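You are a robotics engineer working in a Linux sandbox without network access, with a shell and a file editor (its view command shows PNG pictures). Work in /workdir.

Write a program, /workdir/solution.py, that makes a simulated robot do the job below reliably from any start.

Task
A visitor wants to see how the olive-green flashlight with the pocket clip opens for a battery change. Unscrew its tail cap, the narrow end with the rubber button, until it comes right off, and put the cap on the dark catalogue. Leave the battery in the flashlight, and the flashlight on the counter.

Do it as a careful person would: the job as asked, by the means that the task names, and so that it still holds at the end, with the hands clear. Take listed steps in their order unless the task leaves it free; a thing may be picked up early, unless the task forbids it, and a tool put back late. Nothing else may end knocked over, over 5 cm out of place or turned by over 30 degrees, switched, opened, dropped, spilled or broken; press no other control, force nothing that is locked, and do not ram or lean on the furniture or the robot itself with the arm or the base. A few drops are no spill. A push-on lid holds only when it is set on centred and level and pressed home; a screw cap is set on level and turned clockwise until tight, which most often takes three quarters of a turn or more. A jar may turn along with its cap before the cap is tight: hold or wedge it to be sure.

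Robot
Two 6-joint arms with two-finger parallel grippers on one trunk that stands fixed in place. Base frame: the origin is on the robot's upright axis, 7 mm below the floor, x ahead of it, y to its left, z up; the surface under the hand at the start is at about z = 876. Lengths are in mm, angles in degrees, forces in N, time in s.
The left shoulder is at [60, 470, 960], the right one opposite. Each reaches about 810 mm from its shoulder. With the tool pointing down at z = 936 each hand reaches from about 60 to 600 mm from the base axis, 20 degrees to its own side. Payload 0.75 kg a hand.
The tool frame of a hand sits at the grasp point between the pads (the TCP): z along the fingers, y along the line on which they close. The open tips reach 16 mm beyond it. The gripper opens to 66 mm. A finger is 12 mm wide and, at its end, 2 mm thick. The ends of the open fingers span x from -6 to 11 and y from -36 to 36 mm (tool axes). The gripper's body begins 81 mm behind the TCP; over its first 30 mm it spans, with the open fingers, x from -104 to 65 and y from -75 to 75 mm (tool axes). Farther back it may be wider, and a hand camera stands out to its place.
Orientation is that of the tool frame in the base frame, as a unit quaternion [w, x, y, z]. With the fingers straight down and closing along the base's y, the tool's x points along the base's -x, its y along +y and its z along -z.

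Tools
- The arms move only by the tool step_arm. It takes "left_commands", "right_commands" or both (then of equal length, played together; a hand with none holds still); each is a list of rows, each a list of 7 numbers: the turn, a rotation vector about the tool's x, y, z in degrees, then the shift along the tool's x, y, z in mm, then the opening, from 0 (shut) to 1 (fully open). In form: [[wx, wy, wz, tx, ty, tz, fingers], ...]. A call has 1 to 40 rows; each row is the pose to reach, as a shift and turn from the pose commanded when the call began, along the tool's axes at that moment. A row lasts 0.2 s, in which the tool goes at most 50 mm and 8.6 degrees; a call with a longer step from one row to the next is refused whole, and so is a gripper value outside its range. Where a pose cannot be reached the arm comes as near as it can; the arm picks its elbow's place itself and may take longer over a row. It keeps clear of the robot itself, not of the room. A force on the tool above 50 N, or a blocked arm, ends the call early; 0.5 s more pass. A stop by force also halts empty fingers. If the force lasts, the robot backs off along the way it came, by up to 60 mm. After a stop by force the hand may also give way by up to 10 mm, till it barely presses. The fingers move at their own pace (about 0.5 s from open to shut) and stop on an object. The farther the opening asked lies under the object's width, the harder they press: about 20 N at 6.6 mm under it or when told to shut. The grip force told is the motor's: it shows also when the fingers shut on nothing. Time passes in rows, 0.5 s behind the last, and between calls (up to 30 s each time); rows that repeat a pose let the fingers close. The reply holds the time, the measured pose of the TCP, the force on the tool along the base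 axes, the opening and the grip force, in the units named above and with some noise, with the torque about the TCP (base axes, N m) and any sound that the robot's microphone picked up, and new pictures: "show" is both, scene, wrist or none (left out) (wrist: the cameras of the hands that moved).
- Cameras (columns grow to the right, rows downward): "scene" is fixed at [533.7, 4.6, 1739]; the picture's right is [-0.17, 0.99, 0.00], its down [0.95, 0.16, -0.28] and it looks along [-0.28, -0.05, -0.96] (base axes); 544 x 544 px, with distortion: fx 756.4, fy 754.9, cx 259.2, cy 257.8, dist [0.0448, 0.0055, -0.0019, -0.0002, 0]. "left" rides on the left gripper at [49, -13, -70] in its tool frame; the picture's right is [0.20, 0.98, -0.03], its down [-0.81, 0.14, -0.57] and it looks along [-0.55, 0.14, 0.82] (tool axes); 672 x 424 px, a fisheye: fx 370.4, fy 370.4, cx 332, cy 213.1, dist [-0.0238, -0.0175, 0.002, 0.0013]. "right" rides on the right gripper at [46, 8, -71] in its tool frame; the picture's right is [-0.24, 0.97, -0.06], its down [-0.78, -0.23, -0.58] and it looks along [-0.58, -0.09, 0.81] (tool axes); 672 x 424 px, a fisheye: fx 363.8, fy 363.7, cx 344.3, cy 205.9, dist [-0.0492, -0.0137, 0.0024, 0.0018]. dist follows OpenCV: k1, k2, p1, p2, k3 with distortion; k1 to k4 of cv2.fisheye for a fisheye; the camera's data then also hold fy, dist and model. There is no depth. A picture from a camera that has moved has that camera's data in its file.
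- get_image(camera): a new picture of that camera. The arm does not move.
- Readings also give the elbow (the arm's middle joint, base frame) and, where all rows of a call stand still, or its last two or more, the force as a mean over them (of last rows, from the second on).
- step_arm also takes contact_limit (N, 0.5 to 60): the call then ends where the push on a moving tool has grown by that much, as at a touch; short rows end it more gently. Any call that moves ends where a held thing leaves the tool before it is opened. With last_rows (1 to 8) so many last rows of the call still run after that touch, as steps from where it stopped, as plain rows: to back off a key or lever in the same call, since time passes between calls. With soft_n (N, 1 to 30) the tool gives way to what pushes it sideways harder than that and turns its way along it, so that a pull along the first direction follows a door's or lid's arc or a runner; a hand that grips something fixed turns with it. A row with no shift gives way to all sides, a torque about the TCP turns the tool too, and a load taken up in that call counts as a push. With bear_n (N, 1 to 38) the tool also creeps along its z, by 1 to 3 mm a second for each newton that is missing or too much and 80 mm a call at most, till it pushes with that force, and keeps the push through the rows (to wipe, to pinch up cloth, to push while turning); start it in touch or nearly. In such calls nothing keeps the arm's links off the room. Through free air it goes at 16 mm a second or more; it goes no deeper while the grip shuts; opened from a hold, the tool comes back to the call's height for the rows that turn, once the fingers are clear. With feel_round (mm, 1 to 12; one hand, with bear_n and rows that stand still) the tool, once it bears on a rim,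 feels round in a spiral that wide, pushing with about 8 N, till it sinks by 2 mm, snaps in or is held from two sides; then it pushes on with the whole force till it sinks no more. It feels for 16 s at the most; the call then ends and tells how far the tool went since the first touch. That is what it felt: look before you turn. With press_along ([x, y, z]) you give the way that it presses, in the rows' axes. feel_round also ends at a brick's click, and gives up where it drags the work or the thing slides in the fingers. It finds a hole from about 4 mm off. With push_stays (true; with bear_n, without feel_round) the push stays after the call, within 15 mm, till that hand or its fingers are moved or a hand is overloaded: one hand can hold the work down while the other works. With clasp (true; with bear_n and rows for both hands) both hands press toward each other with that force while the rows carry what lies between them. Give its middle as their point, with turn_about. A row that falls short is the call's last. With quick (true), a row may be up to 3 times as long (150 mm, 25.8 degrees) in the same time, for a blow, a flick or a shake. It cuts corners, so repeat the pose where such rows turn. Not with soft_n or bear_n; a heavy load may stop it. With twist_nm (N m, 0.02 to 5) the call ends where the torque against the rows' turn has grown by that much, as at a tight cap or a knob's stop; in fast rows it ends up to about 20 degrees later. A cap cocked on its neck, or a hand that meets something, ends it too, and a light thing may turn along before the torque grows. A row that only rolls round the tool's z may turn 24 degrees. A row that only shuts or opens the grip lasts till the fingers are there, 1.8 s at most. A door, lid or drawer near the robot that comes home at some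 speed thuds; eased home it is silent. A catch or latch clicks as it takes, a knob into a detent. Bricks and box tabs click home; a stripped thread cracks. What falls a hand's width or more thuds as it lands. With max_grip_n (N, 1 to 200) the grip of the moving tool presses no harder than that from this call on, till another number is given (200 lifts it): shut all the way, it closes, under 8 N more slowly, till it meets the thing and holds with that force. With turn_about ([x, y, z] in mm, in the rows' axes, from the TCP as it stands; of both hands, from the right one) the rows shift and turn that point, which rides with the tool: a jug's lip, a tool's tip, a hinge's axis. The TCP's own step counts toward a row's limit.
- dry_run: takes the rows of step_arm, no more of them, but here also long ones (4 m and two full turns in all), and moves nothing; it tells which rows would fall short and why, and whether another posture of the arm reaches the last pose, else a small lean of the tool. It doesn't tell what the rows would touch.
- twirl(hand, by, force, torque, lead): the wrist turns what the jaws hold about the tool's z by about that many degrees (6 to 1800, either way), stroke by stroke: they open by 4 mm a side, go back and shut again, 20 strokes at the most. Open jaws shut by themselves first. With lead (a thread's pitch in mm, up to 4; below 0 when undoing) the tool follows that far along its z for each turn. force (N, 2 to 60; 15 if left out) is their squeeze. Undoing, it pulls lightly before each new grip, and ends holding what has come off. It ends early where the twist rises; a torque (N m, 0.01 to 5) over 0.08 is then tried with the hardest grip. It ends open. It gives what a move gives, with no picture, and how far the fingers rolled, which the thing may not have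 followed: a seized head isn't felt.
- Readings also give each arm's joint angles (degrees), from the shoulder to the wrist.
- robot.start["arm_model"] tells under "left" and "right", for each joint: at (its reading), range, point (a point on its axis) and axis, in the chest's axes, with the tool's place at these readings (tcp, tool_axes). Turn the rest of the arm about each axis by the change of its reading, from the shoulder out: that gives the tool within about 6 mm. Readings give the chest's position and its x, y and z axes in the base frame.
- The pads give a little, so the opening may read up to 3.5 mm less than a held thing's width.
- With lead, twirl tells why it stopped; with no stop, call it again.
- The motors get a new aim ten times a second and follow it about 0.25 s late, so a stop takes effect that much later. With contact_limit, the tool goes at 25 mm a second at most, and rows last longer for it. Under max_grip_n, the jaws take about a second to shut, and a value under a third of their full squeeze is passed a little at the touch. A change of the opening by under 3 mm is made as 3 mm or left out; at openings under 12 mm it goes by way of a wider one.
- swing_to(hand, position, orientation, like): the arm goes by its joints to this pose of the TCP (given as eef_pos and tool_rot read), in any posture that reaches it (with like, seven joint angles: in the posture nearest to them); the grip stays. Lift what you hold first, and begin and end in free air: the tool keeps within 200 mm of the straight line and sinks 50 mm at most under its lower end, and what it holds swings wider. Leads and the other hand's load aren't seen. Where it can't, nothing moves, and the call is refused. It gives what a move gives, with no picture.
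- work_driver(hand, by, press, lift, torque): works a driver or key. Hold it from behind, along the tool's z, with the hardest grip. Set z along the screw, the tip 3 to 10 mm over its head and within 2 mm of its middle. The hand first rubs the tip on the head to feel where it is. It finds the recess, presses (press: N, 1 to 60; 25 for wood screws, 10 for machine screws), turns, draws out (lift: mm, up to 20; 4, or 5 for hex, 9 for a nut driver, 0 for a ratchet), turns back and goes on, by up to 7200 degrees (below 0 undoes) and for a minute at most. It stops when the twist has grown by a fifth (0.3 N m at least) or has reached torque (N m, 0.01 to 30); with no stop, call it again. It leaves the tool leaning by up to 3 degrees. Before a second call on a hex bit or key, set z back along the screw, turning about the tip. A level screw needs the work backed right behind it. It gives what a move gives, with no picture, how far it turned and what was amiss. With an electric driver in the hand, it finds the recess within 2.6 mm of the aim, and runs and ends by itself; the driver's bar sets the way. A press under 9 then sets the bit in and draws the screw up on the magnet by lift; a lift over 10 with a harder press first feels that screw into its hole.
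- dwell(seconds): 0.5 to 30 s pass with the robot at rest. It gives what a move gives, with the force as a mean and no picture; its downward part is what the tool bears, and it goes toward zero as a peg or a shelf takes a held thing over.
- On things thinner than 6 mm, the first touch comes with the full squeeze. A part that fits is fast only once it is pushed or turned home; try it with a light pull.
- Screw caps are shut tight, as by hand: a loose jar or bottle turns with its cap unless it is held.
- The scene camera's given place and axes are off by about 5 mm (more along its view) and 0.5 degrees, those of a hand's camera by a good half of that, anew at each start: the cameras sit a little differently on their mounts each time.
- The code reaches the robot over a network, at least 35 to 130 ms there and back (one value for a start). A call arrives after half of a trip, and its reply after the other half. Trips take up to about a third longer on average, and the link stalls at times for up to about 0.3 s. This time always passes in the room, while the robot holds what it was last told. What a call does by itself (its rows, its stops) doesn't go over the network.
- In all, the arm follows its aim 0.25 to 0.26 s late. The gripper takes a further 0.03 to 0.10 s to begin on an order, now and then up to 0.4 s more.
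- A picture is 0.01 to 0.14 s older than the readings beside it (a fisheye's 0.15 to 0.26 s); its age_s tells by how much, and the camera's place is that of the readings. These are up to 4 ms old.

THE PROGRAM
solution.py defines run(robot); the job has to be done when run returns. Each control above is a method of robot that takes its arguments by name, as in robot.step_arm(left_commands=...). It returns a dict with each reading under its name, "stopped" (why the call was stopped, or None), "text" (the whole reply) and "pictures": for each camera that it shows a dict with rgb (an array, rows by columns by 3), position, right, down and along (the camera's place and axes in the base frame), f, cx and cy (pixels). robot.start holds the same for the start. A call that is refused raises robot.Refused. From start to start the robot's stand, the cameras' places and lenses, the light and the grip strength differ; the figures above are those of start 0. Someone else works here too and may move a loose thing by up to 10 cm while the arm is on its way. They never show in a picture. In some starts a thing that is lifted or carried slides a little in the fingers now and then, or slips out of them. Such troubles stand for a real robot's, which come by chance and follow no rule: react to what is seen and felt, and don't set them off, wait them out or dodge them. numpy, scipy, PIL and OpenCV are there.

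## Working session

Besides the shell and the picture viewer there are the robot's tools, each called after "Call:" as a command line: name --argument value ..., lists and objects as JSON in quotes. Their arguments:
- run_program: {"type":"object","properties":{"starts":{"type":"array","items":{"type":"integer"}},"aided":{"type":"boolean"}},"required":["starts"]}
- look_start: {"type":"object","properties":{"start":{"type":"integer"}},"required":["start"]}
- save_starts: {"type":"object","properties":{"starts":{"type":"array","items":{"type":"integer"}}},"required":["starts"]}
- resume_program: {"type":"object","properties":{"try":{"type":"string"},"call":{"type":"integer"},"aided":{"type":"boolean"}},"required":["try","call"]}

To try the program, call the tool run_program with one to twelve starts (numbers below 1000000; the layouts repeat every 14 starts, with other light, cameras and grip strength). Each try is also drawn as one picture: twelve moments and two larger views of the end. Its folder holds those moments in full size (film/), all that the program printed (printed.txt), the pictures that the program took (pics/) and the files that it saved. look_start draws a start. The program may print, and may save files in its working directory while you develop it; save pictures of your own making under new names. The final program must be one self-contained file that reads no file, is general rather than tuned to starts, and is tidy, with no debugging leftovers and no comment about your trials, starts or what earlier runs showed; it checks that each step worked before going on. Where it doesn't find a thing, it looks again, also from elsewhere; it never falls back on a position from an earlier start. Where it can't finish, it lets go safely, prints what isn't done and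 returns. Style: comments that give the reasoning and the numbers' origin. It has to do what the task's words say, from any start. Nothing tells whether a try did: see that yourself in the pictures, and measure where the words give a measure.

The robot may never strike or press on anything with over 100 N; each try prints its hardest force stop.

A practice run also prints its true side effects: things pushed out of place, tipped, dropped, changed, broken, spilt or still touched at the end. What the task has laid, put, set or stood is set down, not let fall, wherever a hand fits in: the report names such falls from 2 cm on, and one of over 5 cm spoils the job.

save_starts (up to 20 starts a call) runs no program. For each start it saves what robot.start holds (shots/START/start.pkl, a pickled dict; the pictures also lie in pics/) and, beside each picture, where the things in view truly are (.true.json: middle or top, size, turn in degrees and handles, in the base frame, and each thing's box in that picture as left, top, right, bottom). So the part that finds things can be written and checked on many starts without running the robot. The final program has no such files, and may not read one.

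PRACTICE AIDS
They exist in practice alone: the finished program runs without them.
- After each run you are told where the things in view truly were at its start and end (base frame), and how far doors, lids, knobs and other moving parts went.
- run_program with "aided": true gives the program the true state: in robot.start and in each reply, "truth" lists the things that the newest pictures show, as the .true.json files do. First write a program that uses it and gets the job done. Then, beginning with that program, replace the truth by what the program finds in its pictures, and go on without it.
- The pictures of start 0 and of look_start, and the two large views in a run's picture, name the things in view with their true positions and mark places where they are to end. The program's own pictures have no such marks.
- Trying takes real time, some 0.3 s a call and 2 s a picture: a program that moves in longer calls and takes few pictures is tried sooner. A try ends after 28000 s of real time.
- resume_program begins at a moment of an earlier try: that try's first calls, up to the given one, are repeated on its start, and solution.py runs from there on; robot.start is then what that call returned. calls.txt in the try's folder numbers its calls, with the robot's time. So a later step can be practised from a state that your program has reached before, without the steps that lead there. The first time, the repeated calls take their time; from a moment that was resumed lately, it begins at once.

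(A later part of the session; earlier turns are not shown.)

```bash
cd /workdir && cat parts/30_arm.py parts/40_estimate.py
```

```text
# ---------------------------------------------------------------- the arms

# Link lengths, taken from the joints' places in robot.start["arm_model"].
UPPER_ARM, FOREARM, HAND = np.array([59.55, 0.0, 300.0]), 300.0, 199.7
FULL_OPENING = 66.0
AJAR = 44.0                         # leaves 6 mm a side round the head, 9 round the cap
EMPTY = 8.0                         # fingers that shut further than this hold nothing
# Waist, shoulder, elbow, forearm roll, wrist pitch, tool roll. Narrower than
# the true ranges, to keep off the mast, the straight elbow and the straight wrist.
LOWEST = np.array([-150, -60, 21, -168, 12, -170])
HIGHEST = np.array([85, 66, 135, 168, 123, 170])
# Friction leaves each joint behind its command: reading less command after a
# move down (first row) and up. These are first values; each move renews them.
USUAL_LAG = np.array([[0.15, 1.25, 0.6, 0.15, 0.45, 0.15],
                      [-0.15, -0.65, -0.35, -0.15, -0.1, -0.15]])


class Arm:
    """Kinematics and motion of one arm. Joints and poses are the true ones as
    far as known: the readings plus the offset that the pictures have shown."""

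    def __init__(self, robot, side):
        self.robot, self.side, self.camera = robot, side, Camera(robot, side)
        self.sign = 1 if side == "right" else -1
        self.shoulder = np.add(robot.start["arm_model"][side]["point"][1], robot.start["chest position"])
        self.other = None
        self.offset = np.zeros(6)
        self.travel = 0.0                   # degrees of posture change since the last picture
        self.opening, self.holds = 1.0, False
        self._read(robot.start)
        self._anchor()

    def links(self, q):
        """The elbow's place and the tool's pose at the joints q."""
        upper = rot_z(self.sign * q[..., 0]) @ rot_y(q[..., 1])
        fore = upper @ rot_y(q[..., 2])
        hand = fore @ rot_z(self.sign * q[..., 3]) @ rot_y(q[..., 4]) @ rot_z(self.sign * q[..., 5])
        elbow = self.shoulder + upper @ UPPER_ARM
        return elbow, Pose(elbow + FOREARM * fore[..., 2] + HAND * hand[..., 2], hand)

    def tool_at(self, q):
        return self.links(q)[1]

    def joints_for(self, tool):
        """Elbow up, wrist bent down. Beyond reach the elbow's angle goes on
        falling, so that such a pose shows as outside the limits."""
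        wrist = tool.backed(HAND).p - self.shoulder
        upper, crook = norm(UPPER_ARM), angle_between(UPPER_ARM, UP)
        cosine = (dot(wrist, wrist) - upper ** 2 - FOREARM ** 2) / (2 * upper * FOREARM)
        bend = np.arccos(np.clip(cosine, -1, 1))
        rise = np.degrees(np.arctan2(FOREARM * np.sin(bend), upper + FOREARM * np.cos(bend)))
        shoulder, elbow = angle_between(wrist, UP) - rise - crook, np.degrees(bend) + crook
        rest = (rot_z(bearing(wrist)) @ rot_y(shoulder + elbow)).swapaxes(-1, -2) @ tool.R
        return np.stack(np.broadcast_arrays(
            self.sign * bearing(wrist), shoulder, elbow - 100 * np.maximum(cosine - 1, 0),
            self.sign * bearing(rest[..., 2]), angle_between(rest[..., 2], UP),
            self.sign * bearing(rest[..., 2, :] * [-1, 1, 1])), -1)

    def leeway(self, q):
        """How far each joint is inside its limits."""
        q = q - self.offset
        room = np.minimum(q - LOWEST, HIGHEST - q)
        # Rolled half round, the bracket on the hand's back would meet the forearm.
        room[..., 4] = np.minimum(room[..., 4], HIGHEST[4] - 23 * ramp(np.abs(q[..., 5]), 90, 135) - q[..., 4])
        return room

    @property
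    def joints(self):
        return self.reading + self.offset

    @property
    def tool(self):
        return self.tool_at(self.joints)

    def _read(self, reply):
        # The tool's pose is told with more digits than the joints' angles.
        rot = Rotation.from_quat(np.roll(reply[self.side + "_tool_rot"], -1)).as_matrix()
        self.reading = self.joints_for(Pose(reply[self.side + "_eef_pos"], rot))
        self.width = reply[self.side + "_width"]
        self.force = np.array(reply.get(self.side + "_mean force", reply[self.side + "_wrist_force"]))

    def _anchor(self):
        """Rows count from the commanded pose, which isn't told and which a stop
        changes. A swing to where the tool already is makes it known again."""
        self.aim, self.lag = self.reading.copy(), USUAL_LAG.copy()
        here = self.tool_at(self.reading)
        try:
            self._read(self.robot.swing_to(
                hand=self.side, position=here.p.tolist(), like=np.insert(self.reading, 2, 0).tolist(),
                orientation=np.roll(Rotation.from_matrix(here.R).as_quat(), 1).tolist()))
        except self.robot.Refused:
            self.aim -= self.lag.mean(0)

    def _play(self, aims):
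        for first in range(0, len(aims), 40):
            part = aims[first:first + 40]
            steps = self.tool_at(self.aim).inverse() @ self.tool_at(part)
            rows = np.c_[turn_vector(steps.R), steps.p, np.full(len(part), self.opening)]
            try:
                reply = self.robot.step_arm(**{self.side + "_commands": rows.tolist()})
            except self.robot.Refused as refusal:
                raise Trouble(f"a move of the {self.side} arm was refused ({refusal})") from refusal
            self.travel += np.abs(part[-1] - self.aim)[:5].max()
            self.aim = part[-1]
            self._read(reply)
            self.other._read(reply)
            if reply["stopped"] or np.abs(self.reading - self.aim).max() > 8:
                self._anchor()
                raise Trouble(f"the {self.side} arm stopped ({reply['stopped'] or 'short of its aim'})")
            for arm in (self, self.other):
                if arm.holds and arm.width < EMPTY:
                    arm.holds = False
                    raise Trouble(f"the {arm.side} hand has lost what it held")

    def follow(self, path, speed, learn=True):
        """Moves along a list of close-set joint postures, by speed mm a row."""
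        path = np.r_[[self.joints], path]
        # Each joint is commanded ahead by its lag, so that all of them take up
        # their slack first and the tool stays on its line.
        lag, way, turned_at = self.reading - self.aim, np.zeros(6), path[0]
        aims = [self.aim]
        for before, q in zip(path, path[1:]):
            moves = (np.abs(q - turned_at) > 0.04) | ((q - turned_at) * way > 0)
            way = np.where(moves, np.sign(q - turned_at), way)
            turned_at = np.where(moves, q, turned_at)
            lag = np.select([way < 0, way > 0], self.lag, lag)
            aims += [before - self.offset - lag, q - self.offset - lag]
        aims = np.array(aims)
        tools = self.tool_at(aims)
        turns = norm(turn_vector(tools.R[:-1].swapaxes(1, 2) @ tools.R[1:]))
        # A row may turn 8.6 degrees; a running mean eases the start and the end.
        rows = np.max([norm(np.diff(tools.p, axis=0)) / speed, turns / 8,
                       np.abs(np.diff(aims, axis=0)).max(1) / 8], axis=0)
        clock = np.r_[0, np.cumsum(rows + 1e-9)]
        even = np.r_[0, np.linspace(0, clock[-1], int(clock[-1]) + 2), clock[-1], clock[-1]]
        times = np.convolve(even, np.ones(3) / 3, "valid")
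        self._play(np.array([np.interp(times, clock, joint) for joint in aims.T]).T)
        if learn:
            change = self.reading - self.aim - lag
            went = (self.joints - path[0]) * way
            # A joint that stuck shows only that its lag is larger than was thought.
            trust = np.select([went > max(0.1, 0.05 * np.abs(went).max()), change * way < 0], [0.7, 1.0])
            self.lag += np.array([way < 0, way > 0]) * trust * change

    def settle(self, q, within):
        """Corrects by the readings till the tool is within so many mm and degrees.
        The joints come to rest some 0.25 degrees off at random, so 1 mm is luck."""
        goal = self.tool_at(q)
        for tries in range(8):
            miss = self.tool.inverse() @ goal
            if max(norm(miss.p), norm(turn_vector(miss.R))) < within + 0.15 * tries:
                break
            self.follow([q], 15)

    def _line(self, goal):
        """Postures on the straight way to goal, as far as the arm can go, and whether it gets there."""
        path = self.joints_for(self.tool.toward(goal, np.linspace(0, 1, 25)))
        room = self.leeway(path).min(1)
        good = np.cumprod((room[1:] > min(-3, room[0] - 1)) & (np.abs(np.diff(path, axis=0)).max(1) < 30))
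        return path[:1 + good.sum()], good.all()

    def slide(self, goal, speed=10, learn=True):
        """Moves the tool straight to goal."""
        path, whole = self._line(goal)
        if not whole:
            raise Trouble(f"the {self.side} hand can't reach that far")
        self.follow(path, speed, learn)
        return path[-1]

    def retreat(self, by, speed=10):
        """Moves the tool straight by this much, or as far as it gets."""
        self.follow(self._line(self.tool.shifted(by))[0], speed)

    def reach(self, goal, speed=10, within=1.2):
        self.settle(self.slide(goal, speed), within)

    def creep(self, step):
        """Moves the command on by step, wherever the tool has got to."""
        self._play(np.linspace(self.aim, self.joints_for(self.tool_at(self.aim).shifted(step)), 3)[1:])

    def roll_to(self, angle):
        """Turns the hand about its own axis; rising angles are clockwise seen from the wrist."""
        self.follow(np.linspace(self.joints, np.r_[self.joints[:5], self.sign * angle], 9)[1:], 40, learn=False)

    def relax(self):
        """Takes away any push, so that the hand doesn't jump when it lets go."""
        self._play(np.linspace(self.aim, self.reading - self.lag.mean(0), 4)[1:])

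    def fingers(self, width):
        """Opens to width mm; 0 shuts with the full grip."""
        self.opening, self.holds = float(min(width / FULL_OPENING, 1)), False
        self._play(np.tile(self.aim, (3, 1)))
        self.holds = width == 0 and self.width > EMPTY


# ---------------------------------------------------------------- what is known

class View(Picture):
    """A new picture of a hand's camera, with the posture in which it was taken."""

    def __init__(self, arm):
        super().__init__(arm.camera)
        self.arm, self.reading = arm, arm.reading
        self.mount = arm.tool_at(arm.reading).inverse() @ self.pose


class Thing:
    """A round part. Its pose is kept in the frame of the hand that holds it,
    or in the base frame while no hand does."""

    def __init__(self, name, profile, slot):
        self.name, self.profile, self.slot = name, profile, slot
        self.holder, self.local, self.lost = None, None, False

    @property
    def pose(self):
        return self.holder.tool @ self.local if self.holder else self.local


class Estimate:
    """Kalman filter over all that the hands' cameras can tell: how far each
    joint's reading and each camera's mount are off, the flashlight's length and
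    the poses of its two parts. The readings alone miss by up to 25 mm."""

    LENGTH = 24

    def __init__(self, arms):
        self.slots = {arm: np.arange(12) + 12 * k for k, arm in enumerate(arms)}
        self.body = Thing("flashlight", WHOLE, np.arange(25, 30))
        self.cap = Thing("cap", CAP, np.arange(30, 35))
        # Joint offsets that add up to the 2 to 6 degrees that the robot's data
        # name, the mount's 3 mm and 0.3 degrees, and a pocket light of 14 cm.
        per_arm = [1, 1, 1, 3, 1.5, 3] + [3] * 3 + [0.35] * 3
        self.P = np.diag(np.square(per_arm * 2 + [10] + [1] * 10)).astype(float)
        self.x = np.zeros(len(self.P))
        self.x[self.LENGTH] = 140
        for arm in arms:
            arm.offset = np.zeros(6)

    @property
    def length(self):
        return self.x[self.LENGTH]

    def middle(self, thing):
        return middle_of(thing.profile, self.length)

    def centre(self, thing):
        return thing.pose.at(self.middle(thing))

    def _tool(self, arm, x):
        return arm.tool_at(arm.reading + x[self.slots[arm][:6]]) if arm else Pose()

    def _camera(self, view, x):
        offset, shift, tilt = np.split(x[self.slots[view.arm]], [6, 9])
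        return view.arm.tool_at(view.reading + offset) @ view.mount @ Pose(shift, turn(tilt))

    def _pose(self, thing, x):
        return self._tool(thing.holder, x) @ displaced(thing.local, self.middle(thing), x[thing.slot])

    def _update(self, miss, noise, gate=np.inf):
        """Takes in that miss(x) should be zero, unless that is too unlikely."""
        effect, value = slopes(miss, self.x), miss(self.x)
        weight = np.linalg.inv(effect @ self.P @ effect.T + noise)
        if value @ weight @ value > gate:
            return False
        gain = self.P @ effect.T @ weight
        self.x = self.x - gain @ value
        self.P = self.P - gain @ effect @ self.P
        self.P = (self.P + self.P.T) / 2
        for arm, slot in self.slots.items():
            arm.offset = self.x[slot[:6]]
        for thing in (self.body, self.cap):
            if thing.local:
                thing.local = displaced(thing.local, self.middle(thing), self.x[thing.slot])
            self.x[thing.slot] = 0
        return True

    def _age(self):
        """The links sag with the posture, so the offsets drift as an arm moves."""
        for arm, slot in self.slots.items():
            self.P[slot[:6], slot[:6]] += 0.2 ** 2 * arm.travel / 60
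            arm.travel = 0.0

    def loosen(self, thing, shift, tilt):
        self.P[thing.slot, thing.slot] += np.square(np.r_[np.ones(3) * shift, tilt, tilt])

    def place(self, thing, local, shift, tilt, holder=None):
        """Starts afresh with the thing near this pose."""
        thing.holder, thing.local, thing.lost = holder, local, False
        self.P[thing.slot, :] = self.P[:, thing.slot] = 0
        self.loosen(thing, shift, tilt)

    def lose(self, thing, counter):
        """The thing has fallen; the search for it is to begin straight below."""
        below = np.r_[self.centre(thing)[:2], counter]
        thing.holder, thing.local, thing.lost = None, Pose(below - self.middle(thing)), True

    def hand_over(self, thing, holder):
        """From now on the thing moves with holder, or with None stays where it is."""
        self._age()
        local = self._tool(holder, self.x).inverse() @ thing.pose
        change = np.eye(len(self.x))
        change[thing.slot] = slopes(lambda x: displacement(
            local, self.middle(thing), self._tool(holder, x).inverse() @ self._pose(thing, x)), self.x)
        self.P = change @ self.P @ change.T
        thing.holder, thing.local = holder, local

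    def gripped(self, arm, thing):
        """Shut pads bring the axis midway between them, and parallel to them."""
        height = dot(arm.tool.p - thing.pose.p, thing.pose.z)

        def miss(x):
            held = self._tool(arm, x).inverse() @ self._pose(thing, x)
            return np.array([held.at(UP * height)[1], np.degrees(held.z[1])])

        self._update(miss, np.diag([0.8, 1.0]) ** 2, gate=16)

    def locate(self, view):
        """Gives the view its camera's true place, as far as that is known by now."""
        self._age()
        view.pose = self._camera(view, self.x)
        return view

    def _miss(self, thing, view, seen, length):
        """As a function of the state: how far the thing lies from seen, a pose that
        was fitted with this length. A longer one farther off would look the same."""
        middle = middle_of(thing.profile, length)

        def miss(x):
            near = self._camera(view, x).inverse() @ self._pose(thing, x)
            return displacement(seen, middle, view.pose @ Pose(near.p * length / x[self.LENGTH], near.R))

        return miss

    def take_in(self, thing, sighting, gate=26):
        # Right sightings pass this gate in 9999 of 10000 cases (chi-square of five).
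        return self._update(self._miss(thing, sighting.picture, sighting.pose, sighting.length),
                            sighting.doubt, gate)

    def _play_of(self, thing):
        """Covariance of a slide by 1 mm and 1 degree, along the pads or the counter."""
        normal = np.array([0, 1, 0]) if thing.holder else UP
        pivot = np.r_[0, 0, 0, normal @ thing.local.R[:, :2]]
        play = np.zeros_like(self.P)
        play[np.ix_(thing.slot, thing.slot)] = np.diag(np.r_[1 - normal, 0, 0] + 0.01) + np.outer(pivot, pivot)
        return play

    def look(self, thing, view):
        """Finds the thing near where it is thought to be, and learns from that.
        That it has slid is believed only if the outline then fits clearly better."""
        effect = slopes(self._miss(thing, self.locate(view), thing.pose, self.length), self.x)
        before, play, fits = self.P, self._play_of(thing), []
        for slide, toll in ((0, 0), (4, 0.08), (12, 0.2)):
            doubt = effect @ (before + slide ** 2 * play) @ effect.T + np.eye(5)
            sighting = Sighting(view, thing.pose, doubt, self.length, thing.profile)
            if sighting.sound:
                fits.append((sighting.quality - toll, slide, sighting))
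        if fits:
            _, allowed, sighting = max(fits)
            for slide in (0, 1.5, 4, 12):
                self.P = before + slide ** 2 * play
                if slide <= max(allowed, 4) and self.take_in(thing, sighting, gate=15 if slide < 4 else 26):
                    return True
        self.P = before
        return False
```

```bash
cd /workdir && cat parts/50_plan.py
```

```text
# ---------------------------------------------------------------- planning

# Balls (x, y, z, radius; tool frame) round the open fingers and round the rest
# of the hand: rail, motor, camera and bracket, after the sizes in the robot's data.
FINGER_BALLS = np.array([[2, side * y, z, r] for side in (-1, 1)
                         for y, z, r in ((35, 6, 10), (40, -22, 15), (46, -55, 22))], float)
HAND_BALLS = np.array([[0, -48, -92, 30], [0, 48, -92, 30], [0, 0, -105, 40], [0, 0, -155, 38],
                       [52, 0, -88, 32], [-87, 0, -115, 36]], float)
FINGER_TIPS = np.array([[x, side * (AJAR / 2 + 2), 16] for x in (-6, 6) for side in (-1, 1)])
CAMERA = np.array([50.0, 0, -72])
GAZE = rot_y(-20) @ UP              # the camera sees this way past the fingers
STAND_OFF = 65                      # a grip is approached from this far along the fingers
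FAR_OFF = 105                       # or from here, while the hand's own place is still unsure
LEANS = np.arange(0, 71, 5)         # a hand that leans reaches farther
ALL_ROUND = np.arange(-180, 180, 7.5)
EASY = 6                            # a plan that costs more comes near a joint's limit
LIFT = 40                           # things rise and sink straight by this much
ROLL = 145                          # a stroke rolls the wrist from +ROLL to -ROLL
RAISED = np.array([0.0, -15, 50, 0, 90, 0])     # hand 40 cm over the shoulder, drawn in


def grip_pose(height, lean, azimuth):
    """The tool in a thing's frame: on its axis, leaning from it toward azimuth.
    The camera is on the lower side, where it sees the most of the thing."""
    return Pose(UP * height, rot_z(azimuth) @ rot_y(lean) @ np.diag([1.0, -1, -1]))


def moved_balls(pose, balls):
    centres = pose.at(balls[:, :3])
    return np.concatenate([centres, np.broadcast_to(balls[:, 3:], centres.shape[:-1] + (1,))], -1)


def ball_gaps(balls, others):
    """For each ball the gap to the nearest of the others."""
    a, b = balls[..., :3], others[..., :3]
    square = column(dot(a, a)) + dot(b, b)[..., None, :] - 2 * a @ b.swapaxes(-1, -2)
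    return (np.sqrt(np.abs(square)) - others[..., None, :, 3]).min(-1) - balls[..., 3]


def pinch(room, easy):
    """A cost that is 0 with easy room, 1 with none, and steep beyond."""
    return np.sum(np.maximum(1 - room / easy, 0) ** 2 + 30 * np.maximum(-room / easy, 0), axis=-1)


class Planner:
    """Chooses grips, postures and paths that keep clear of what is known to be there."""

    def __init__(self, estimate, counter, clearings, bottles):
        self.things = [thing for thing in (estimate.body, estimate.cap) if thing.local]
        self.length, self.counter, self.clearings = estimate.length, counter, clearings
        # Upright posts (place, radius, top): the robot's mast, and each bottle's
        # body and neck with 15 mm to spare.
        self.posts = [(np.array([-90, 0]), 70, 3000)] + [
            (place, radius * self.length + 15, counter + top * self.length + 15)
            for place in bottles for radius, top in ((0.24, 1.3), (0.12, 1.55))]

    def thing_balls(self, thing):
        low, high = thing.profile[0][0] * self.length + 10, thing.profile[-1][0] * self.length - 12
        balls = [[0, 0, height, 15] for height in np.linspace(low, high, 1 + int((high - low) / 20))]
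        return moved_balls(thing.local, np.array(balls))

    def balls(self, arm, q, loaded=True):
        loads = [self.thing_balls(thing) for thing in self.things if loaded and thing.holder is arm]
        fingers = FINGER_BALLS * ([1, 0.5, 1, 1] if loads else 1)
        elbow, tool = arm.links(q)
        balls = moved_balls(tool, np.concatenate([[[0, 0, -HAND, 42]] * 6, HAND_BALLS, fingers, *loads]))
        balls[..., :6, :3] += (elbow - tool.backed(HAND).p)[..., None, :] * column(np.linspace(0, 1, 6))
        return balls

    def others(self, arm):
        """The other arm, and the things that this one doesn't hold."""
        loose = [self.thing_balls(thing) for thing in self.things if not thing.holder]
        return np.concatenate([self.balls(arm.other, arm.other.joints), *loose])

    def gaps(self, balls, others):
        z, radius = balls[..., 2], balls[..., 3]
        gaps = np.minimum(z - radius - self.counter, ball_gaps(balls, others))
        for place, width, top in self.posts:
            gaps = np.minimum(gaps, np.maximum(norm(balls[..., :2] - place) - width, z - top) - radius)
        return gaps

    def elbow_room(self, arm, tool):
        """The gap to the other arm, as this one comes down to the pose tool."""
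        q = arm.joints_for(tool.shifted(UP * column([0, LIFT, 2 * LIFT])))
        return ball_gaps(self.balls(arm, q), self.balls(arm.other, arm.other.joints)).min()

    def cost(self, arm, q, others, loaded=True):
        balls = self.balls(arm, q, loaded)
        # Mugs and glasses of up to 11 cm are hard to see, so they are taken to
        # stand everywhere but round the flashlight's place and on the catalogue.
        free = balls[..., 2] - self.counter - 110
        for place, radius in self.clearings:
            free = np.maximum(free, radius - norm(balls[..., :2] - place[:2]))
        return (pinch(arm.leeway(q), np.array([10, 10, 22, 20, 10, 12]))
                + pinch(self.gaps(balls, others), 40) + 0.1 * pinch(free - balls[..., 3], 30)
                # Near the waist's axis a small miss of the wrist swings the whole arm.
                + pinch(norm(balls[..., :1, :2] - arm.shoulder[:2]) - 100, 60))

    def route(self, arm, goal):
        """A path of joint postures, by three stops, that keeps an open flashlight's tail up."""
        start, others = arm.joints, self.others(arm)
        blend = np.array([np.interp(np.linspace(0, 4, 33), range(5), e) for e in np.eye(5)]).T
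        straight = np.linspace(start, goal, 5)

        def path(detours):
            return blend @ straight + blend[:, 1:4] @ detours.reshape(-1, 3, 6)

        def cost(detours):
            q = path(detours)
            tool = arm.tool_at(q)
            toll = 1 + 3 * self.cost(arm, q, others)
            for thing in self.things:
                if thing.holder is arm and thing.profile is not CAP:
                    toll += (np.maximum(angle_between(tool.R @ thing.local.z, UP) - 20, 0) / 12) ** 2
            way = norm(np.diff(tool.p, axis=1)) + 2 * norm(np.diff(q, axis=1))
            return dot(way, toll[:, 1:] + toll[:, :-1])

        overhead = (RAISED - straight[1:4]) * [0, 1, 1, 0, 0, 0]
        guesses = np.outer([0, 0.3, 0.6, 1], overhead.ravel())
        best = path(cheapest(cost, guesses, 14, [150] * 12, narrowing=0.8))[0]
        gaps = self.gaps(self.balls(arm, best), others).min(1)
        if gaps.min() < min(0, gaps[0] - 3) or arm.leeway(best).min() < min(-1, arm.leeway(start).min()):
            raise Trouble(f"no clear way for the {arm.side} arm")
        return best[1:]

    def lookout(self, arm, point, distance):
        """A posture from which the hand's camera looks steeply down at point."""
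        others = self.others(arm)

        def cost(q):
            tool = arm.tool_at(q)
            sight = point - tool.at(CAMERA)
            return ((angle_between(sight, tool.R @ GAZE) / 8) ** 2 + ((norm(sight) - distance) / 40) ** 2
                    + ((angle_between(sight, -UP) - 35) / 25) ** 2 + (norm(q - arm.joints) / 200) ** 2
                    + 3 * self.cost(arm, q, others))

        return cheapest(cost, arm.joints, np.array([40, 25, 25, 40, 30, 100]), [1200] * 8)

    def _best_grip(self, arm, pose, grips, cost, other_joints=RAISED):
        """The grip, and its cost, that leaves the most room to come from the stand-off and to lift."""
        others = self.balls(arm.other, other_joints, loaded=False)
        tool = pose @ grips
        postures = [arm.joints_for(each) for each in (tool, tool.backed(STAND_OFF), tool.shifted(UP * LIFT))]
        cost = cost + (postures[0][:, 5] / 150) ** 2 + sum(
            self.cost(arm, q, others, loaded=False) + (norm(q - postures[0]) / 90) ** 2 for q in postures)
        return grips.pick(np.argmin(cost)), cost.min()

    def grip(self, arm, pose, height):
        """A grip on a standing thing, as steep as is easy, and its cost."""
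        lean, azimuth = (a.ravel() for a in np.meshgrid(LEANS, ALL_ROUND))
        return self._best_grip(arm, pose, grip_pose(height, lean, azimuth), (lean / 40) ** 2)

    def grip_like(self, arm, pose, grip):
        """The same grip on a thing in the other hand, turned about its axis no more than needed."""
        return self._best_grip(arm, pose, Pose(R=rot_z(ALL_ROUND)) @ grip, (ALL_ROUND / 60) ** 2, arm.other.joints)[0]

    def low_grip(self, arm, pose, height, leans):
        """A grip on a thing close to the counter, drawn back so that the finger tips
        stay 3 mm above it, and its cost. The first of leans is liked best."""
        lean, azimuth = (a.ravel() for a in np.meshgrid(leans, ALL_ROUND))
        tool = pose @ grip_pose(height, lean, azimuth)
        lowest = tool.at(FINGER_TIPS)[..., 2].min(1)
        back = np.maximum(self.counter + 3 - lowest, 0) / np.maximum(-tool.z[:, 2], 0.1)
        cost = ((lean - leans[0]) / 40) ** 2 + (back / 7) ** 2 + 5 * np.maximum(back - 12, 0)
        return self._best_grip(arm, pose, pose.inverse() @ tool.backed(column(back)), cost)

    def landing(self, arm, foot, places, costs, tilts, spin_cost=0):
        """The tool pose that sets foot, a frame in the tool's, on one of the places, and its cost."""
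        others = self.others(arm)
        which, spin, tilt = (a.ravel() for a in np.meshgrid(range(len(places)), np.arange(-180, 180, 10), tilts))
        # A tilt toward the shoulder lengthens the reach. The fingers must still open sideways.
        hinge = unit(np.cross(places[which] - arm.shoulder, UP))
        tool = Pose(places[which], turn(hinge * column(tilt)) @ rot_z(spin)) @ foot.inverse()
        low, high = arm.joints_for(tool), arm.joints_for(tool.shifted(UP * LIFT))
        cost = (self.cost(arm, low, others, loaded=False) + self.cost(arm, high, others, loaded=False)
                + np.asarray(costs)[which] + (tilt / 10) ** 2 + (tool.R[:, 2, 1] / 0.1) ** 2
                + spin_cost * (spin / 90) ** 2 + (norm(high - arm.joints) / 250) ** 2)
        return tool.pick(np.argmin(cost)), cost.min()

    def meeting(self, worker, body, home):
        """Where the other hand is to take the flashlight by its head, so that the
        worker can turn the cap along its axis. Gives the flashlight's pose there,
        which is as near to home and as upright as is easy, and the other hand's grip."""
        helper = worker.other
        on_cap = grip_pose(self.length, 0, 0)

        def choice(x):
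            pose = Pose(x[..., :3], turn(x[..., 3:5] @ np.eye(3)[:2]) @ rot_z(x[..., 5]))
            return pose, grip_pose(HEAD_GRIP * self.length, x[..., 6], x[..., 7])

        def cost(x):
            pose, grip = choice(x)
            holding, coming = (helper.joints_for((pose @ grip).backed(back)) for back in (0, FAR_OFF))
            giving, leaving, turning, over = (worker.joints_for((pose @ each).backed(back))
                                              for each in (body.local.inverse(), on_cap) for back in (0, STAND_OFF))
            turning[:, 5], over[:, 5] = ROLL, -ROLL
            giver, taker = self.balls(worker, giving, False), self.balls(helper, holding, False)
            return (sum(self.cost(helper, q, giver, False) for q in (holding, coming))
                    + sum(self.cost(worker, q, taker, False) for q in (giving, leaving, turning, over))
                    + sum(pinch(q[:, 4:5] - LOWEST[4], 25) for q in (holding, coming, giving, turning))
                    + (norm(x[:, 3:5]) / 22) ** 2 + ((x[:, 6] - 85) / 12) ** 2
                    + norm(pose.p - home) / 250)

        guess = [320, 0, self.counter + 170, 0, 0, 0, 85, 0]
        spread = np.array([90, 110, 50, 12, 12, 150, 6, 150])
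        return choice(cheapest(cost, guess, spread, [3000] + [700] * 13, narrowing=0.72))
```

```bash
cd /workdir && head -c 29000 parts/60_job.py
```

```text
# ---------------------------------------------------------------- looking and handling

class Workplace:
    """The two arms, what is known of the counter, and ways to look at and handle things."""

    def __init__(self, robot):
        self.scene = Camera(robot, "scene")
        self.arms = left, right = Arm(robot, "left"), Arm(robot, "right")
        left.other, right.other = right, left
        self.estimate = Estimate(self.arms)
        self.overviews = []                 # pictures that show the surroundings
        self.home = None                    # where the flashlight stood on the counter
        self.catalogue = None               # its outline

    @property
    def length(self):
        return self.estimate.length

    @property
    def body(self):
        return self.estimate.body

    @property
    def cap(self):
        return self.estimate.cap

    def located(self, picture):
        return self.estimate.locate(picture) if isinstance(picture, View) else picture

    def planner(self, spare=0):
        """A planner for things as they are known now; spare raises the counter."""
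        bottles = []
        for picture in self.overviews:
            for place in bottle_places(self.located(picture), self.home[2], self.length):
                same = [group for group in bottles if norm(np.mean(group, 0) - place) < 70]
                if same:
                    same[0].append(place)
                else:
                    bottles.append([place])
        clearings = [(self.home, 90)]
        if self.catalogue is not None:
            clearings.append((self.catalogue.mean(0), 110))
        return Planner(self.estimate, self.home[2] + spare, clearings,
                       [np.median(group, 0) for group in bottles])

    def go(self, arm, goal, spare=0):
        """Takes the arm round all that is in the way to a posture or a tool pose."""
        q = arm.joints_for(goal) if isinstance(goal, Pose) else goal
        arm.follow(self.planner(spare).route(arm, q), 30 if arm.holds else 40)

    def park(self, arm):
        if np.abs(arm.joints - RAISED)[1:5].max() > 8:
            self.go(arm, np.r_[np.clip(arm.joints[0], -30, 20), RAISED[1:]])

    def sweep(self, arm, waists):
        """Pictures of the counter from high up, with the camera rolled to the top."""
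        views = []
        arm.follow(np.linspace(arm.joints, np.r_[arm.joints[0], RAISED[1:]], 20)[1:], 40)
        for waist in waists:
            arm.follow(np.linspace(arm.joints, np.r_[waist, RAISED[1:5], 160], 20)[1:], 40)
            views.append(View(arm))
        return views

    def view_of(self, arm, point, distance, spare=0):
        self.go(arm, self.planner(spare).lookout(arm, point, distance), spare)
        self.overviews.append(View(arm))
        return self.overviews[-1]

    def views_round(self, arms, point):
        """Views of a point and then of ever more of the counter round it, taken as needed."""
        for distance in (240, 380):
            for arm in arms:
                yield self.view_of(arm, point, distance)
                self.park(arm)
        for aside in rot_z([0, 90, 180, 270]) @ [170, 0, 0]:
            yield self.view_of(arms[0], point + aside, 300)

    def notice(self, thing, view, unsure=8):
        """Finds a thing that no hand holds: where it was, or else anywhere in the view."""
        if not thing.lost and self.estimate.look(thing, view):
            return True
        levels = self.home[2] + 4 + np.linspace(-unsure, unsure, 5)
        found = [each for lying in (False, True)
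                 for each in spot(self.located(view), self.length, thing.profile, levels, lying)]
        if not found:
            return False
        best = max(found, key=lambda each: each.quality - norm(each.pose.p - thing.pose.p) / 1500)
        self.estimate.place(thing, best.pose, [30, 30, unsure], 5)
        return self.estimate.take_in(thing, best)

    def search(self, thing, arm):
        free = [each for each in (arm, arm.other) if not each.holds]
        if not any(self.notice(thing, view) for view in self.views_round(free, self.estimate.centre(thing))):
            raise Trouble(f"the {thing.name} is nowhere to be seen")

    def look(self, arm, thing):
        return self.estimate.look(thing, View(arm))

    def find_catalogue(self, pictures):
        """Keeps the fullest outline; far and slanting views count less."""
        best = 0
        for picture in map(self.located, pictures):
            hull = catalogue_outline(picture, self.catalogue_top(), self.home, self.length)
            if hull is not None:
                worth = cv2.contourArea(np.float32(hull)) / (200 + norm(hull.mean(0) - picture.pose.p[:2]))
                if worth > best:
                    best, self.catalogue = worth, hull
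        return best > 0

    def catalogue_top(self):
        return self.home[2] + CATALOGUE_THICKNESS * self.length

    def close_in(self, arm, thing, grip, rolls=(), backs=(STAND_OFF, 28), within=1.2):
        """Brings the open fingers round the thing, steering by pictures. Views with
        the hand rolled tell how the camera sits against the fingers."""
        self.go(arm, (thing.pose @ grip).backed(backs[0]))
        here, planner, seen = arm.joints, self.planner(), False
        for roll in rolls:
            swept = np.linspace(here, here + [0, 0, 0, 0, 0, arm.sign * roll], 8)
            if arm.leeway(swept).min() > 0 and planner.gaps(planner.balls(arm, swept), planner.others(arm)).min() > 10:
                arm.follow(swept[-1:], 40, learn=False)
                seen |= self.look(arm, thing)
        arm.roll_to(arm.sign * here[5])
        for back in backs[1:] + (0,):
            # Someone may move a loose thing at any time, so of that only the newest view counts.
            seen = self.look(arm, thing) or (seen and thing.holder is not None)
            if not seen:
                raise Trouble(f"the {thing.name} is not where it was")
            arm.reach((thing.pose @ grip).backed(back), within=3 if back else within)

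    def shut_on(self, arm, thing):
        """The parts are 0.15 to 0.21 lengths wide; the pads give by up to 3.5 mm."""
        arm.fingers(0)
        if not 0.122 * self.length < arm.width < 0.26 * self.length:
            raise Trouble(f"the {arm.side} hand shut to {arm.width:.0f} mm, which doesn't fit the {thing.name}")
        self.estimate.loosen(thing, 1, 1)
        self.estimate.gripped(arm, thing)

    def let_go(self, arm):
        arm.relax()
        arm.fingers(AJAR)
        arm.retreat(-arm.tool.z * STAND_OFF, 15)
        arm.fingers(FULL_OPENING)

    def set_down(self, thing, tool):
        """Lowers in small steps till the hand no longer follows them, then lets go."""
        arm = thing.holder
        arm.reach(tool.shifted(UP * 24), within=2.5)
        arm.slide(tool.shifted(UP * 12), 5)
        heights = [np.inf, np.inf, arm.tool.p[2]]
        while heights[-1] > tool.p[2] - 25:
            arm.creep(UP * -2.5)
            heights.append(arm.tool.p[2])
            # 5 mm of lost way is a push of about 10 N with these soft joints.
            if heights[-4] - heights[-1] < 2.5:
                break
        else:
            arm.retreat(UP * STAND_OFF)
            raise Trouble(f"the {thing.name} met nothing to stand on")
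        self.estimate.hand_over(thing, None)
        self.estimate.loosen(thing, 2, 3)
        self.let_go(arm)


# ---------------------------------------------------------------- the job

class Job(Workplace):
    """The steps. The worker is the hand that fetches the flashlight, turns the cap
    and puts both down; the other one holds the flashlight meanwhile."""

    def __init__(self, robot):
        super().__init__(robot)
        self.worker = None
        self.offering = None                # the posture in which the other arm holds the flashlight
        self.cap_stance = np.eye(3)         # the cap's way up, in its own frame
        self.checked = False                # both parts were seen after they were last handled
        self.battery_seen = False

    # ------------------------------------------------------------ choices

    def turning_grip(self):
        """The finger tips, 16 mm long, end 3.5 mm short of the cap's rim."""
        return grip_pose(RIM * self.length + 19.5, 0, 0)

    def stands(self):
        return not self.body.lost and angle_between(self.body.pose.z, UP) < 30

    def fetching_grip(self, arm):
        if self.stands():
            return self.planner().grip(arm, self.body.pose, RIM * self.length + 15)
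        return self.planner().low_grip(arm, self.body.pose, 0.65 * self.length, np.arange(75, 29, -5))

    def cap_foot(self):
        """The cap is as wide as it is high, so its middle is as high whichever way it rests."""
        return Pose(self.estimate.middle(self.cap), self.cap_stance).backed((1 - RIM) / 2 * self.length)

    def cap_places(self):
        """Places well inside the catalogue's outline, and a cost for being near its edge."""
        low, high = self.catalogue.min(0), self.catalogue.max(0)
        grid = np.mgrid[low[0]:high[0]:14, low[1]:high[1]:14].reshape(2, -1).T
        depth = depth_in(self.catalogue, grid)
        keep = depth >= min(32, depth.max())
        return np.c_[grid[keep], np.full(keep.sum(), self.catalogue_top())], ((depth.max() - depth[keep]) / 30) ** 2

    def cap_landing(self, arm, local):
        """From a tilt of 24 degrees the squat cap still rocks onto its rim."""
        return self.planner().landing(arm, local @ self.cap_foot(), *self.cap_places(), np.arange(0, 25, 6))

    def laying_grip(self):
        """A leaning grip on the cap, by which the worker reaches the catalogue's middle."""
        places, costs = self.cap_places()
        there = Pose(places[np.argmin(costs)]) @ self.cap_foot().inverse()
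        return self.planner().grip(self.worker, there, RIM * self.length + 18)[0]

    def worker_for(self, grip):
        """The hand that best reaches both the flashlight and the catalogue."""
        def cost(arm):
            lay = 0 if self.catalogue is None else self.cap_landing(arm, self.turning_grip().inverse())[1]
            return grip(arm)[1] + min(lay, 15)

        return min(self.arms, key=cost)

    # ------------------------------------------------------------ steps

    def survey(self):
        """Finds the standing flashlight: first ahead and where the arms point, then all round."""
        for all_round in (False, True):
            self.overviews = []
            for arm in self.arms:
                waists = np.arange(70, -141, -30) if all_round else np.arange(55, min(-36, arm.joints[0] - 30), -30)
                self.overviews += self.sweep(arm, waists[::-1])
            self.overviews.append(Picture(self.scene))
            # Any counter height is tried at which these arms could work.
            found = [sighting for picture in self.overviews
                     for sighting in spot(picture, self.length, WHOLE, np.arange(780, 1081, 20))
                     if min(norm(sighting.pose.p - arm.shoulder) for arm in self.arms) < 850]

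            def votes(one):
                return one.support + sum((each.support * each.cover) ** 2 for each in found
                                         if norm(each.pose.p - one.pose.p) < 130) * 5

            if any(self.confirm(sighting, found) for sighting in sorted(found, key=votes, reverse=True)[:3]):
                return
        raise Trouble("the olive flashlight was not found")

    def confirm(self, sighting, found):
        """Takes a closer look at a sighting. The counter's height is at first
        as unsure as the flashlight's size, so the arm keeps farther off."""
        self.estimate = Estimate(self.arms)
        self.estimate.place(self.body, Pose(sighting.pose.p), 50, 0.1)
        for each in sorted(found, key=lambda each: -each.support):
            if isinstance(each.picture, View) and each.support > 0.6:
                self.estimate.take_in(self.body, each)
        self.home = self.body.pose.p
        self.find_catalogue(self.overviews)
        arm = self.worker_for(self.fetching_grip)
        if self.notice(self.body, self.view_of(arm, self.estimate.centre(self.body), 330, spare=50), unsure=40):
            self.worker, self.home = arm, self.body.pose.p
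        return self.worker is not None

    def fetch(self):
        body = self.body
        self.checked = False
        for _ in range(2):
            looker = self.worker
            self.search(body, looker)
            if self.stands():
                self.home = body.pose.p
            self.worker = self.worker_for(self.fetching_grip)
            self.park(self.worker.other)
            if self.worker is looker:
                break
        self.pick_up(self.worker, body, self.fetching_grip(self.worker)[0])
        self.find_catalogue(self.overviews)

    def pick_up(self, arm, thing, grip):
        upright = thing is self.body and self.stands()
        arm.fingers(FULL_OPENING if upright else AJAR)
        self.close_in(arm, thing, grip, rolls=(-60, 60))
        if upright:
            self.home = thing.pose.p
        self.shut_on(arm, thing)
        self.estimate.hand_over(thing, arm)
        arm.retreat(UP * LIFT)
        self.look(arm, thing)

    def pass_on(self):
        worker, helper, body = self.worker, self.worker.other, self.body
        pose, grip = self.planner().meeting(worker, body, self.home)
        self.park(helper)
        self.go(worker, pose @ body.local.inverse())
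        self.look(worker, body)
        self.close_in(helper, body, grip, backs=(FAR_OFF, STAND_OFF, 28), within=2.5)
        self.change_hands(helper)

    def change_hands(self, taker):
        self.shut_on(taker, self.body)
        self.estimate.hand_over(self.body, taker)
        self.let_go(taker.other)
        self.estimate.loosen(self.body, 1, 1)
        self.look(taker.other, self.body)

    def cap_gives(self):
        """Pulls by 9 mm. A free cap follows; one on its thread follows by under 1 mm."""
        worker, start = self.worker, self.worker.tool

        def height():
            return self.body.pose.inverse().at(worker.tool.p)[2]

        before = height()
        worker.slide(start.shifted(9 * self.body.pose.z), 5, learn=False)
        return height() - before > 4

    def unscrew(self):
        worker, body, cap = self.worker, self.body, self.cap
        self.offering = worker.other.joints
        grip = self.turning_grip()
        grip = grip.rolled(ROLL - worker.sign * worker.joints_for(body.pose @ grip)[5])
        self.close_in(worker, body, grip, rolls=(-240, -120))
        for _ in range(9):
            self.shut_on(worker, body)
            in_hand = worker.tool.inverse() @ body.pose
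            worker.roll_to(-ROLL)
            seated = worker.tool
            if self.cap_gives():
                break
            worker.slide(seated, 5, learn=False)
            worker.relax()
            worker.fingers(AJAR)
            worker.roll_to(ROLL)
            self.look(worker, body)
            worker.reach(body.pose @ grip)
        else:
            raise Trouble("the cap is still on after seven turns")
        if self.catalogue is not None and self.cap_landing(worker, in_hand)[1] > EASY:
            # Pointing down, the hand doesn't reach the catalogue. So the loose cap
            # rests over the battery while the hand takes it anew, at a slant.
            worker.slide(seated, 5, learn=False)
            self.let_go(worker)
            self.close_in(worker, body, self.planner().grip_like(worker, body.pose, self.laying_grip()))
            self.shut_on(worker, body)
            in_hand = worker.tool.inverse() @ body.pose
            if not self.cap_gives():
                raise Trouble("the cap has caught on its thread again")
        body.profile = OPEN
        self.estimate.place(cap, in_hand, 1.5, 2, holder=worker)
        # Slowly at first, for the battery reaches 12 mm into the cap.
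        worker.retreat(body.pose.z * 18, 5)
        worker.retreat(body.pose.z * 38)
        self.look(worker, body)

    def lay_cap(self):
        cap, arm = self.cap, self.cap.holder
        if arm.other.holds and self.catalogue is not None \
                and self.planner().elbow_room(arm, self.cap_landing(arm, cap.local)[0]) < 50:
            self.go(arm.other, self.offering - [35, 0, 0, 0, 0, 0])
        near = self.home if self.catalogue is None else np.r_[self.catalogue.mean(0), self.home[2]]
        if not any(self.find_catalogue([view]) for view in self.views_round([arm], near)):
            raise Trouble("the dark catalogue was not found")
        self.estimate.look(cap, self.overviews[-1])
        tool = self.cap_landing(arm, cap.local)[0]
        there = tool @ cap.local
        self.go(arm, tool.shifted(UP * LIFT))
        view = View(arm)
        self.estimate.look(cap, view)
        if not cover_round(view, (there @ self.cap_foot()).p):
            raise Trouble("the catalogue is not where it was")
        self.set_down(cap, there @ cap.local.inverse())
        self.look(arm, cap)

    def take_back(self):
        """The grip is one with which the worker can stand the flashlight as it stood."""
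        worker, helper, body = self.worker, self.worker.other, self.body
        if self.offering is not None and norm(helper.joints - self.offering) > 10:
            self.park(worker)
            self.go(helper, self.offering)
        grip = self.planner().grip(worker, Pose(self.home), TUBE_GRIP * self.length)[0]
        self.close_in(worker, body, self.planner().grip_like(worker, body.pose, grip))
        self.change_hands(worker)
        self.look(worker, body)

    def counter_places(self):
        """Places on the bare counter within 4 cm of the flashlight's, and their costs."""
        aside = np.r_[[[0, 0, 0]], *(rot_z(np.arange(0, 360, 30)) @ [radius, 0, 0] for radius in (20, 38))]
        places = self.home + aside
        room = np.full(len(places), np.inf)
        if self.catalogue is not None:
            room = -depth_in(self.catalogue, places) - 18
        if self.cap.local and not self.cap.holder:
            room = np.minimum(room, norm((places - self.estimate.centre(self.cap))[:, :2]) - 30)
        return places, norm(aside) / 10 + 10 * pinch(column(room), 15)

    def stand(self):
        body, arm = self.body, self.body.holder
        self.park(arm.other)
        tool = self.planner().landing(arm, body.local, *self.counter_places(), [0], spin_cost=2)[0]
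        there = tool @ body.local
        self.go(arm, tool.shifted(UP * LIFT))
        self.look(arm, body)
        self.set_down(body, there @ body.local.inverse())
        self.look(arm, body)

    def check(self):
        """Looks at both parts from above, and at the catalogue and the battery."""
        self.search(self.body, self.worker)
        self.battery_seen = battery_shows(self.located(self.overviews[-1]), self.body.pose, self.length)
        self.search(self.cap, self.worker)
        self.find_catalogue(self.overviews[-1:])
        self.checked = True

    def cap_is_laid(self):
        return bool(self.cap.local and not self.cap.holder and not self.cap.lost and self.catalogue is not None
                    and depth_in(self.catalogue, [self.estimate.centre(self.cap)])[0] > 15)

    def fetch_cap(self):
        """Picks up a cap that has fallen or lies beside the catalogue."""
        cap = self.cap

        def grip(arm):
            upright = abs(cap.pose.z[2]) > 0.7
            return self.planner().low_grip(arm, cap.pose, self.estimate.middle(cap)[2],
                                           LEANS if upright else np.r_[90, 30:151:10])

        self.checked = False
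        arm = self.worker_for(grip)
        self.park(arm.other)
        self.search(cap, arm)
        self.cap_stance = cap.pose.R.T
        self.pick_up(arm, cap, grip(arm)[0])

    def withdraw(self):
        for arm in self.arms:
            if not arm.holds:
                self.park(arm)

    def recover(self):
        """After a mishap: notes what the hands still hold, and frees the rest."""
        body, cap = self.body, self.cap
        for arm in self.arms:
            arm.fingers(arm.opening * FULL_OPENING)
        slid_off = cap.holder and not cap.holder.holds and norm(cap.pose.p - body.pose.p) < 40
        for thing in (cap, body):
            if thing.holder and not thing.holder.holds:
                other = thing.holder.other
                if thing is body and other.holds and other is not cap.holder:
                    self.estimate.hand_over(body, other)
                else:
                    self.estimate.lose(thing, self.home[2])
        for arm in self.arms:
            near = any(thing.local and norm(self.estimate.centre(thing) - arm.tool.p) < 110 for thing in (body, cap))
            if arm not in (body.holder, cap.holder) and (near or arm.opening < 1):
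                self.let_go(arm)
        if slid_off and not battery_shows(self.located(View(self.worker)), body.pose, self.length):
            cap.local, body.profile = None, WHOLE

    # ------------------------------------------------------------ their order

    def next_step(self):
        body, cap = self.body, self.cap
        if not self.worker:
            return self.survey
        if not cap.local:
            return {None: self.fetch, self.worker: self.pass_on}.get(body.holder, self.unscrew)
        if cap.holder:
            return self.lay_cap
        if body.holder:
            return self.stand if body.holder is self.worker else self.take_back
        if not self.checked:
            return self.check
        if not self.stands():
            return self.fetch
        return None if self.cap_is_laid() else self.fetch_cap

    def next_way_out(self):
        """The steps that empty the hands when the job can't be finished."""
        if self.cap.holder:
            return self.put_cap_aside
        if self.body.holder:
            return self.stand if self.body.holder is self.worker else self.take_back
        return None

    def put_cap_aside(self):
        arm = self.cap.holder
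        places = self.home + rot_z(np.arange(0, 360, 30)) @ [55, 0, 0]
        tool = self.planner().landing(arm, self.cap.local @ self.cap_foot(), places, np.zeros(12), (0, 15, 30, 45))[0]
        self.go(arm, tool.shifted(UP * LIFT))
        self.set_down(self.cap, tool)

    def work(self, next_step, patience):
        """Does step after step, and carries on after so many mishaps."""
        for mishaps in range(patience):
            try:
                if mishaps or next_step == self.next_way_out:
                    self.recover()
                while step := next_step():
                    step()
                if self.worker:
                    self.withdraw()
                return True
            except Trouble as trouble:
                print(f"Mishap: {trouble}.")
        return False

    def left_undone(self):
        if not self.worker:
            return ["the flashlight was not found"]
        faults = {"the cap is still on": not self.cap.local,
                  "the cap is not on the catalogue": not self.cap_is_laid(),
                  "the flashlight does not stand on the counter": self.body.holder or not self.stands(),
                  "the battery was not seen in the flashlight": self.checked and not self.battery_seen,
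                  "a hand found no safe place to let go": any(arm.holds for arm in self.arms)}
        return [fault for fault, holds in faults.items() if holds]


def run(robot):
    job = Job(robot)
    if not job.work(job.next_step, patience=10):
        job.work(job.next_way_out, patience=3)
    undone = job.left_undone()
    print("Not done: " + "; ".join(undone) + "." if undone else "Done.")
```

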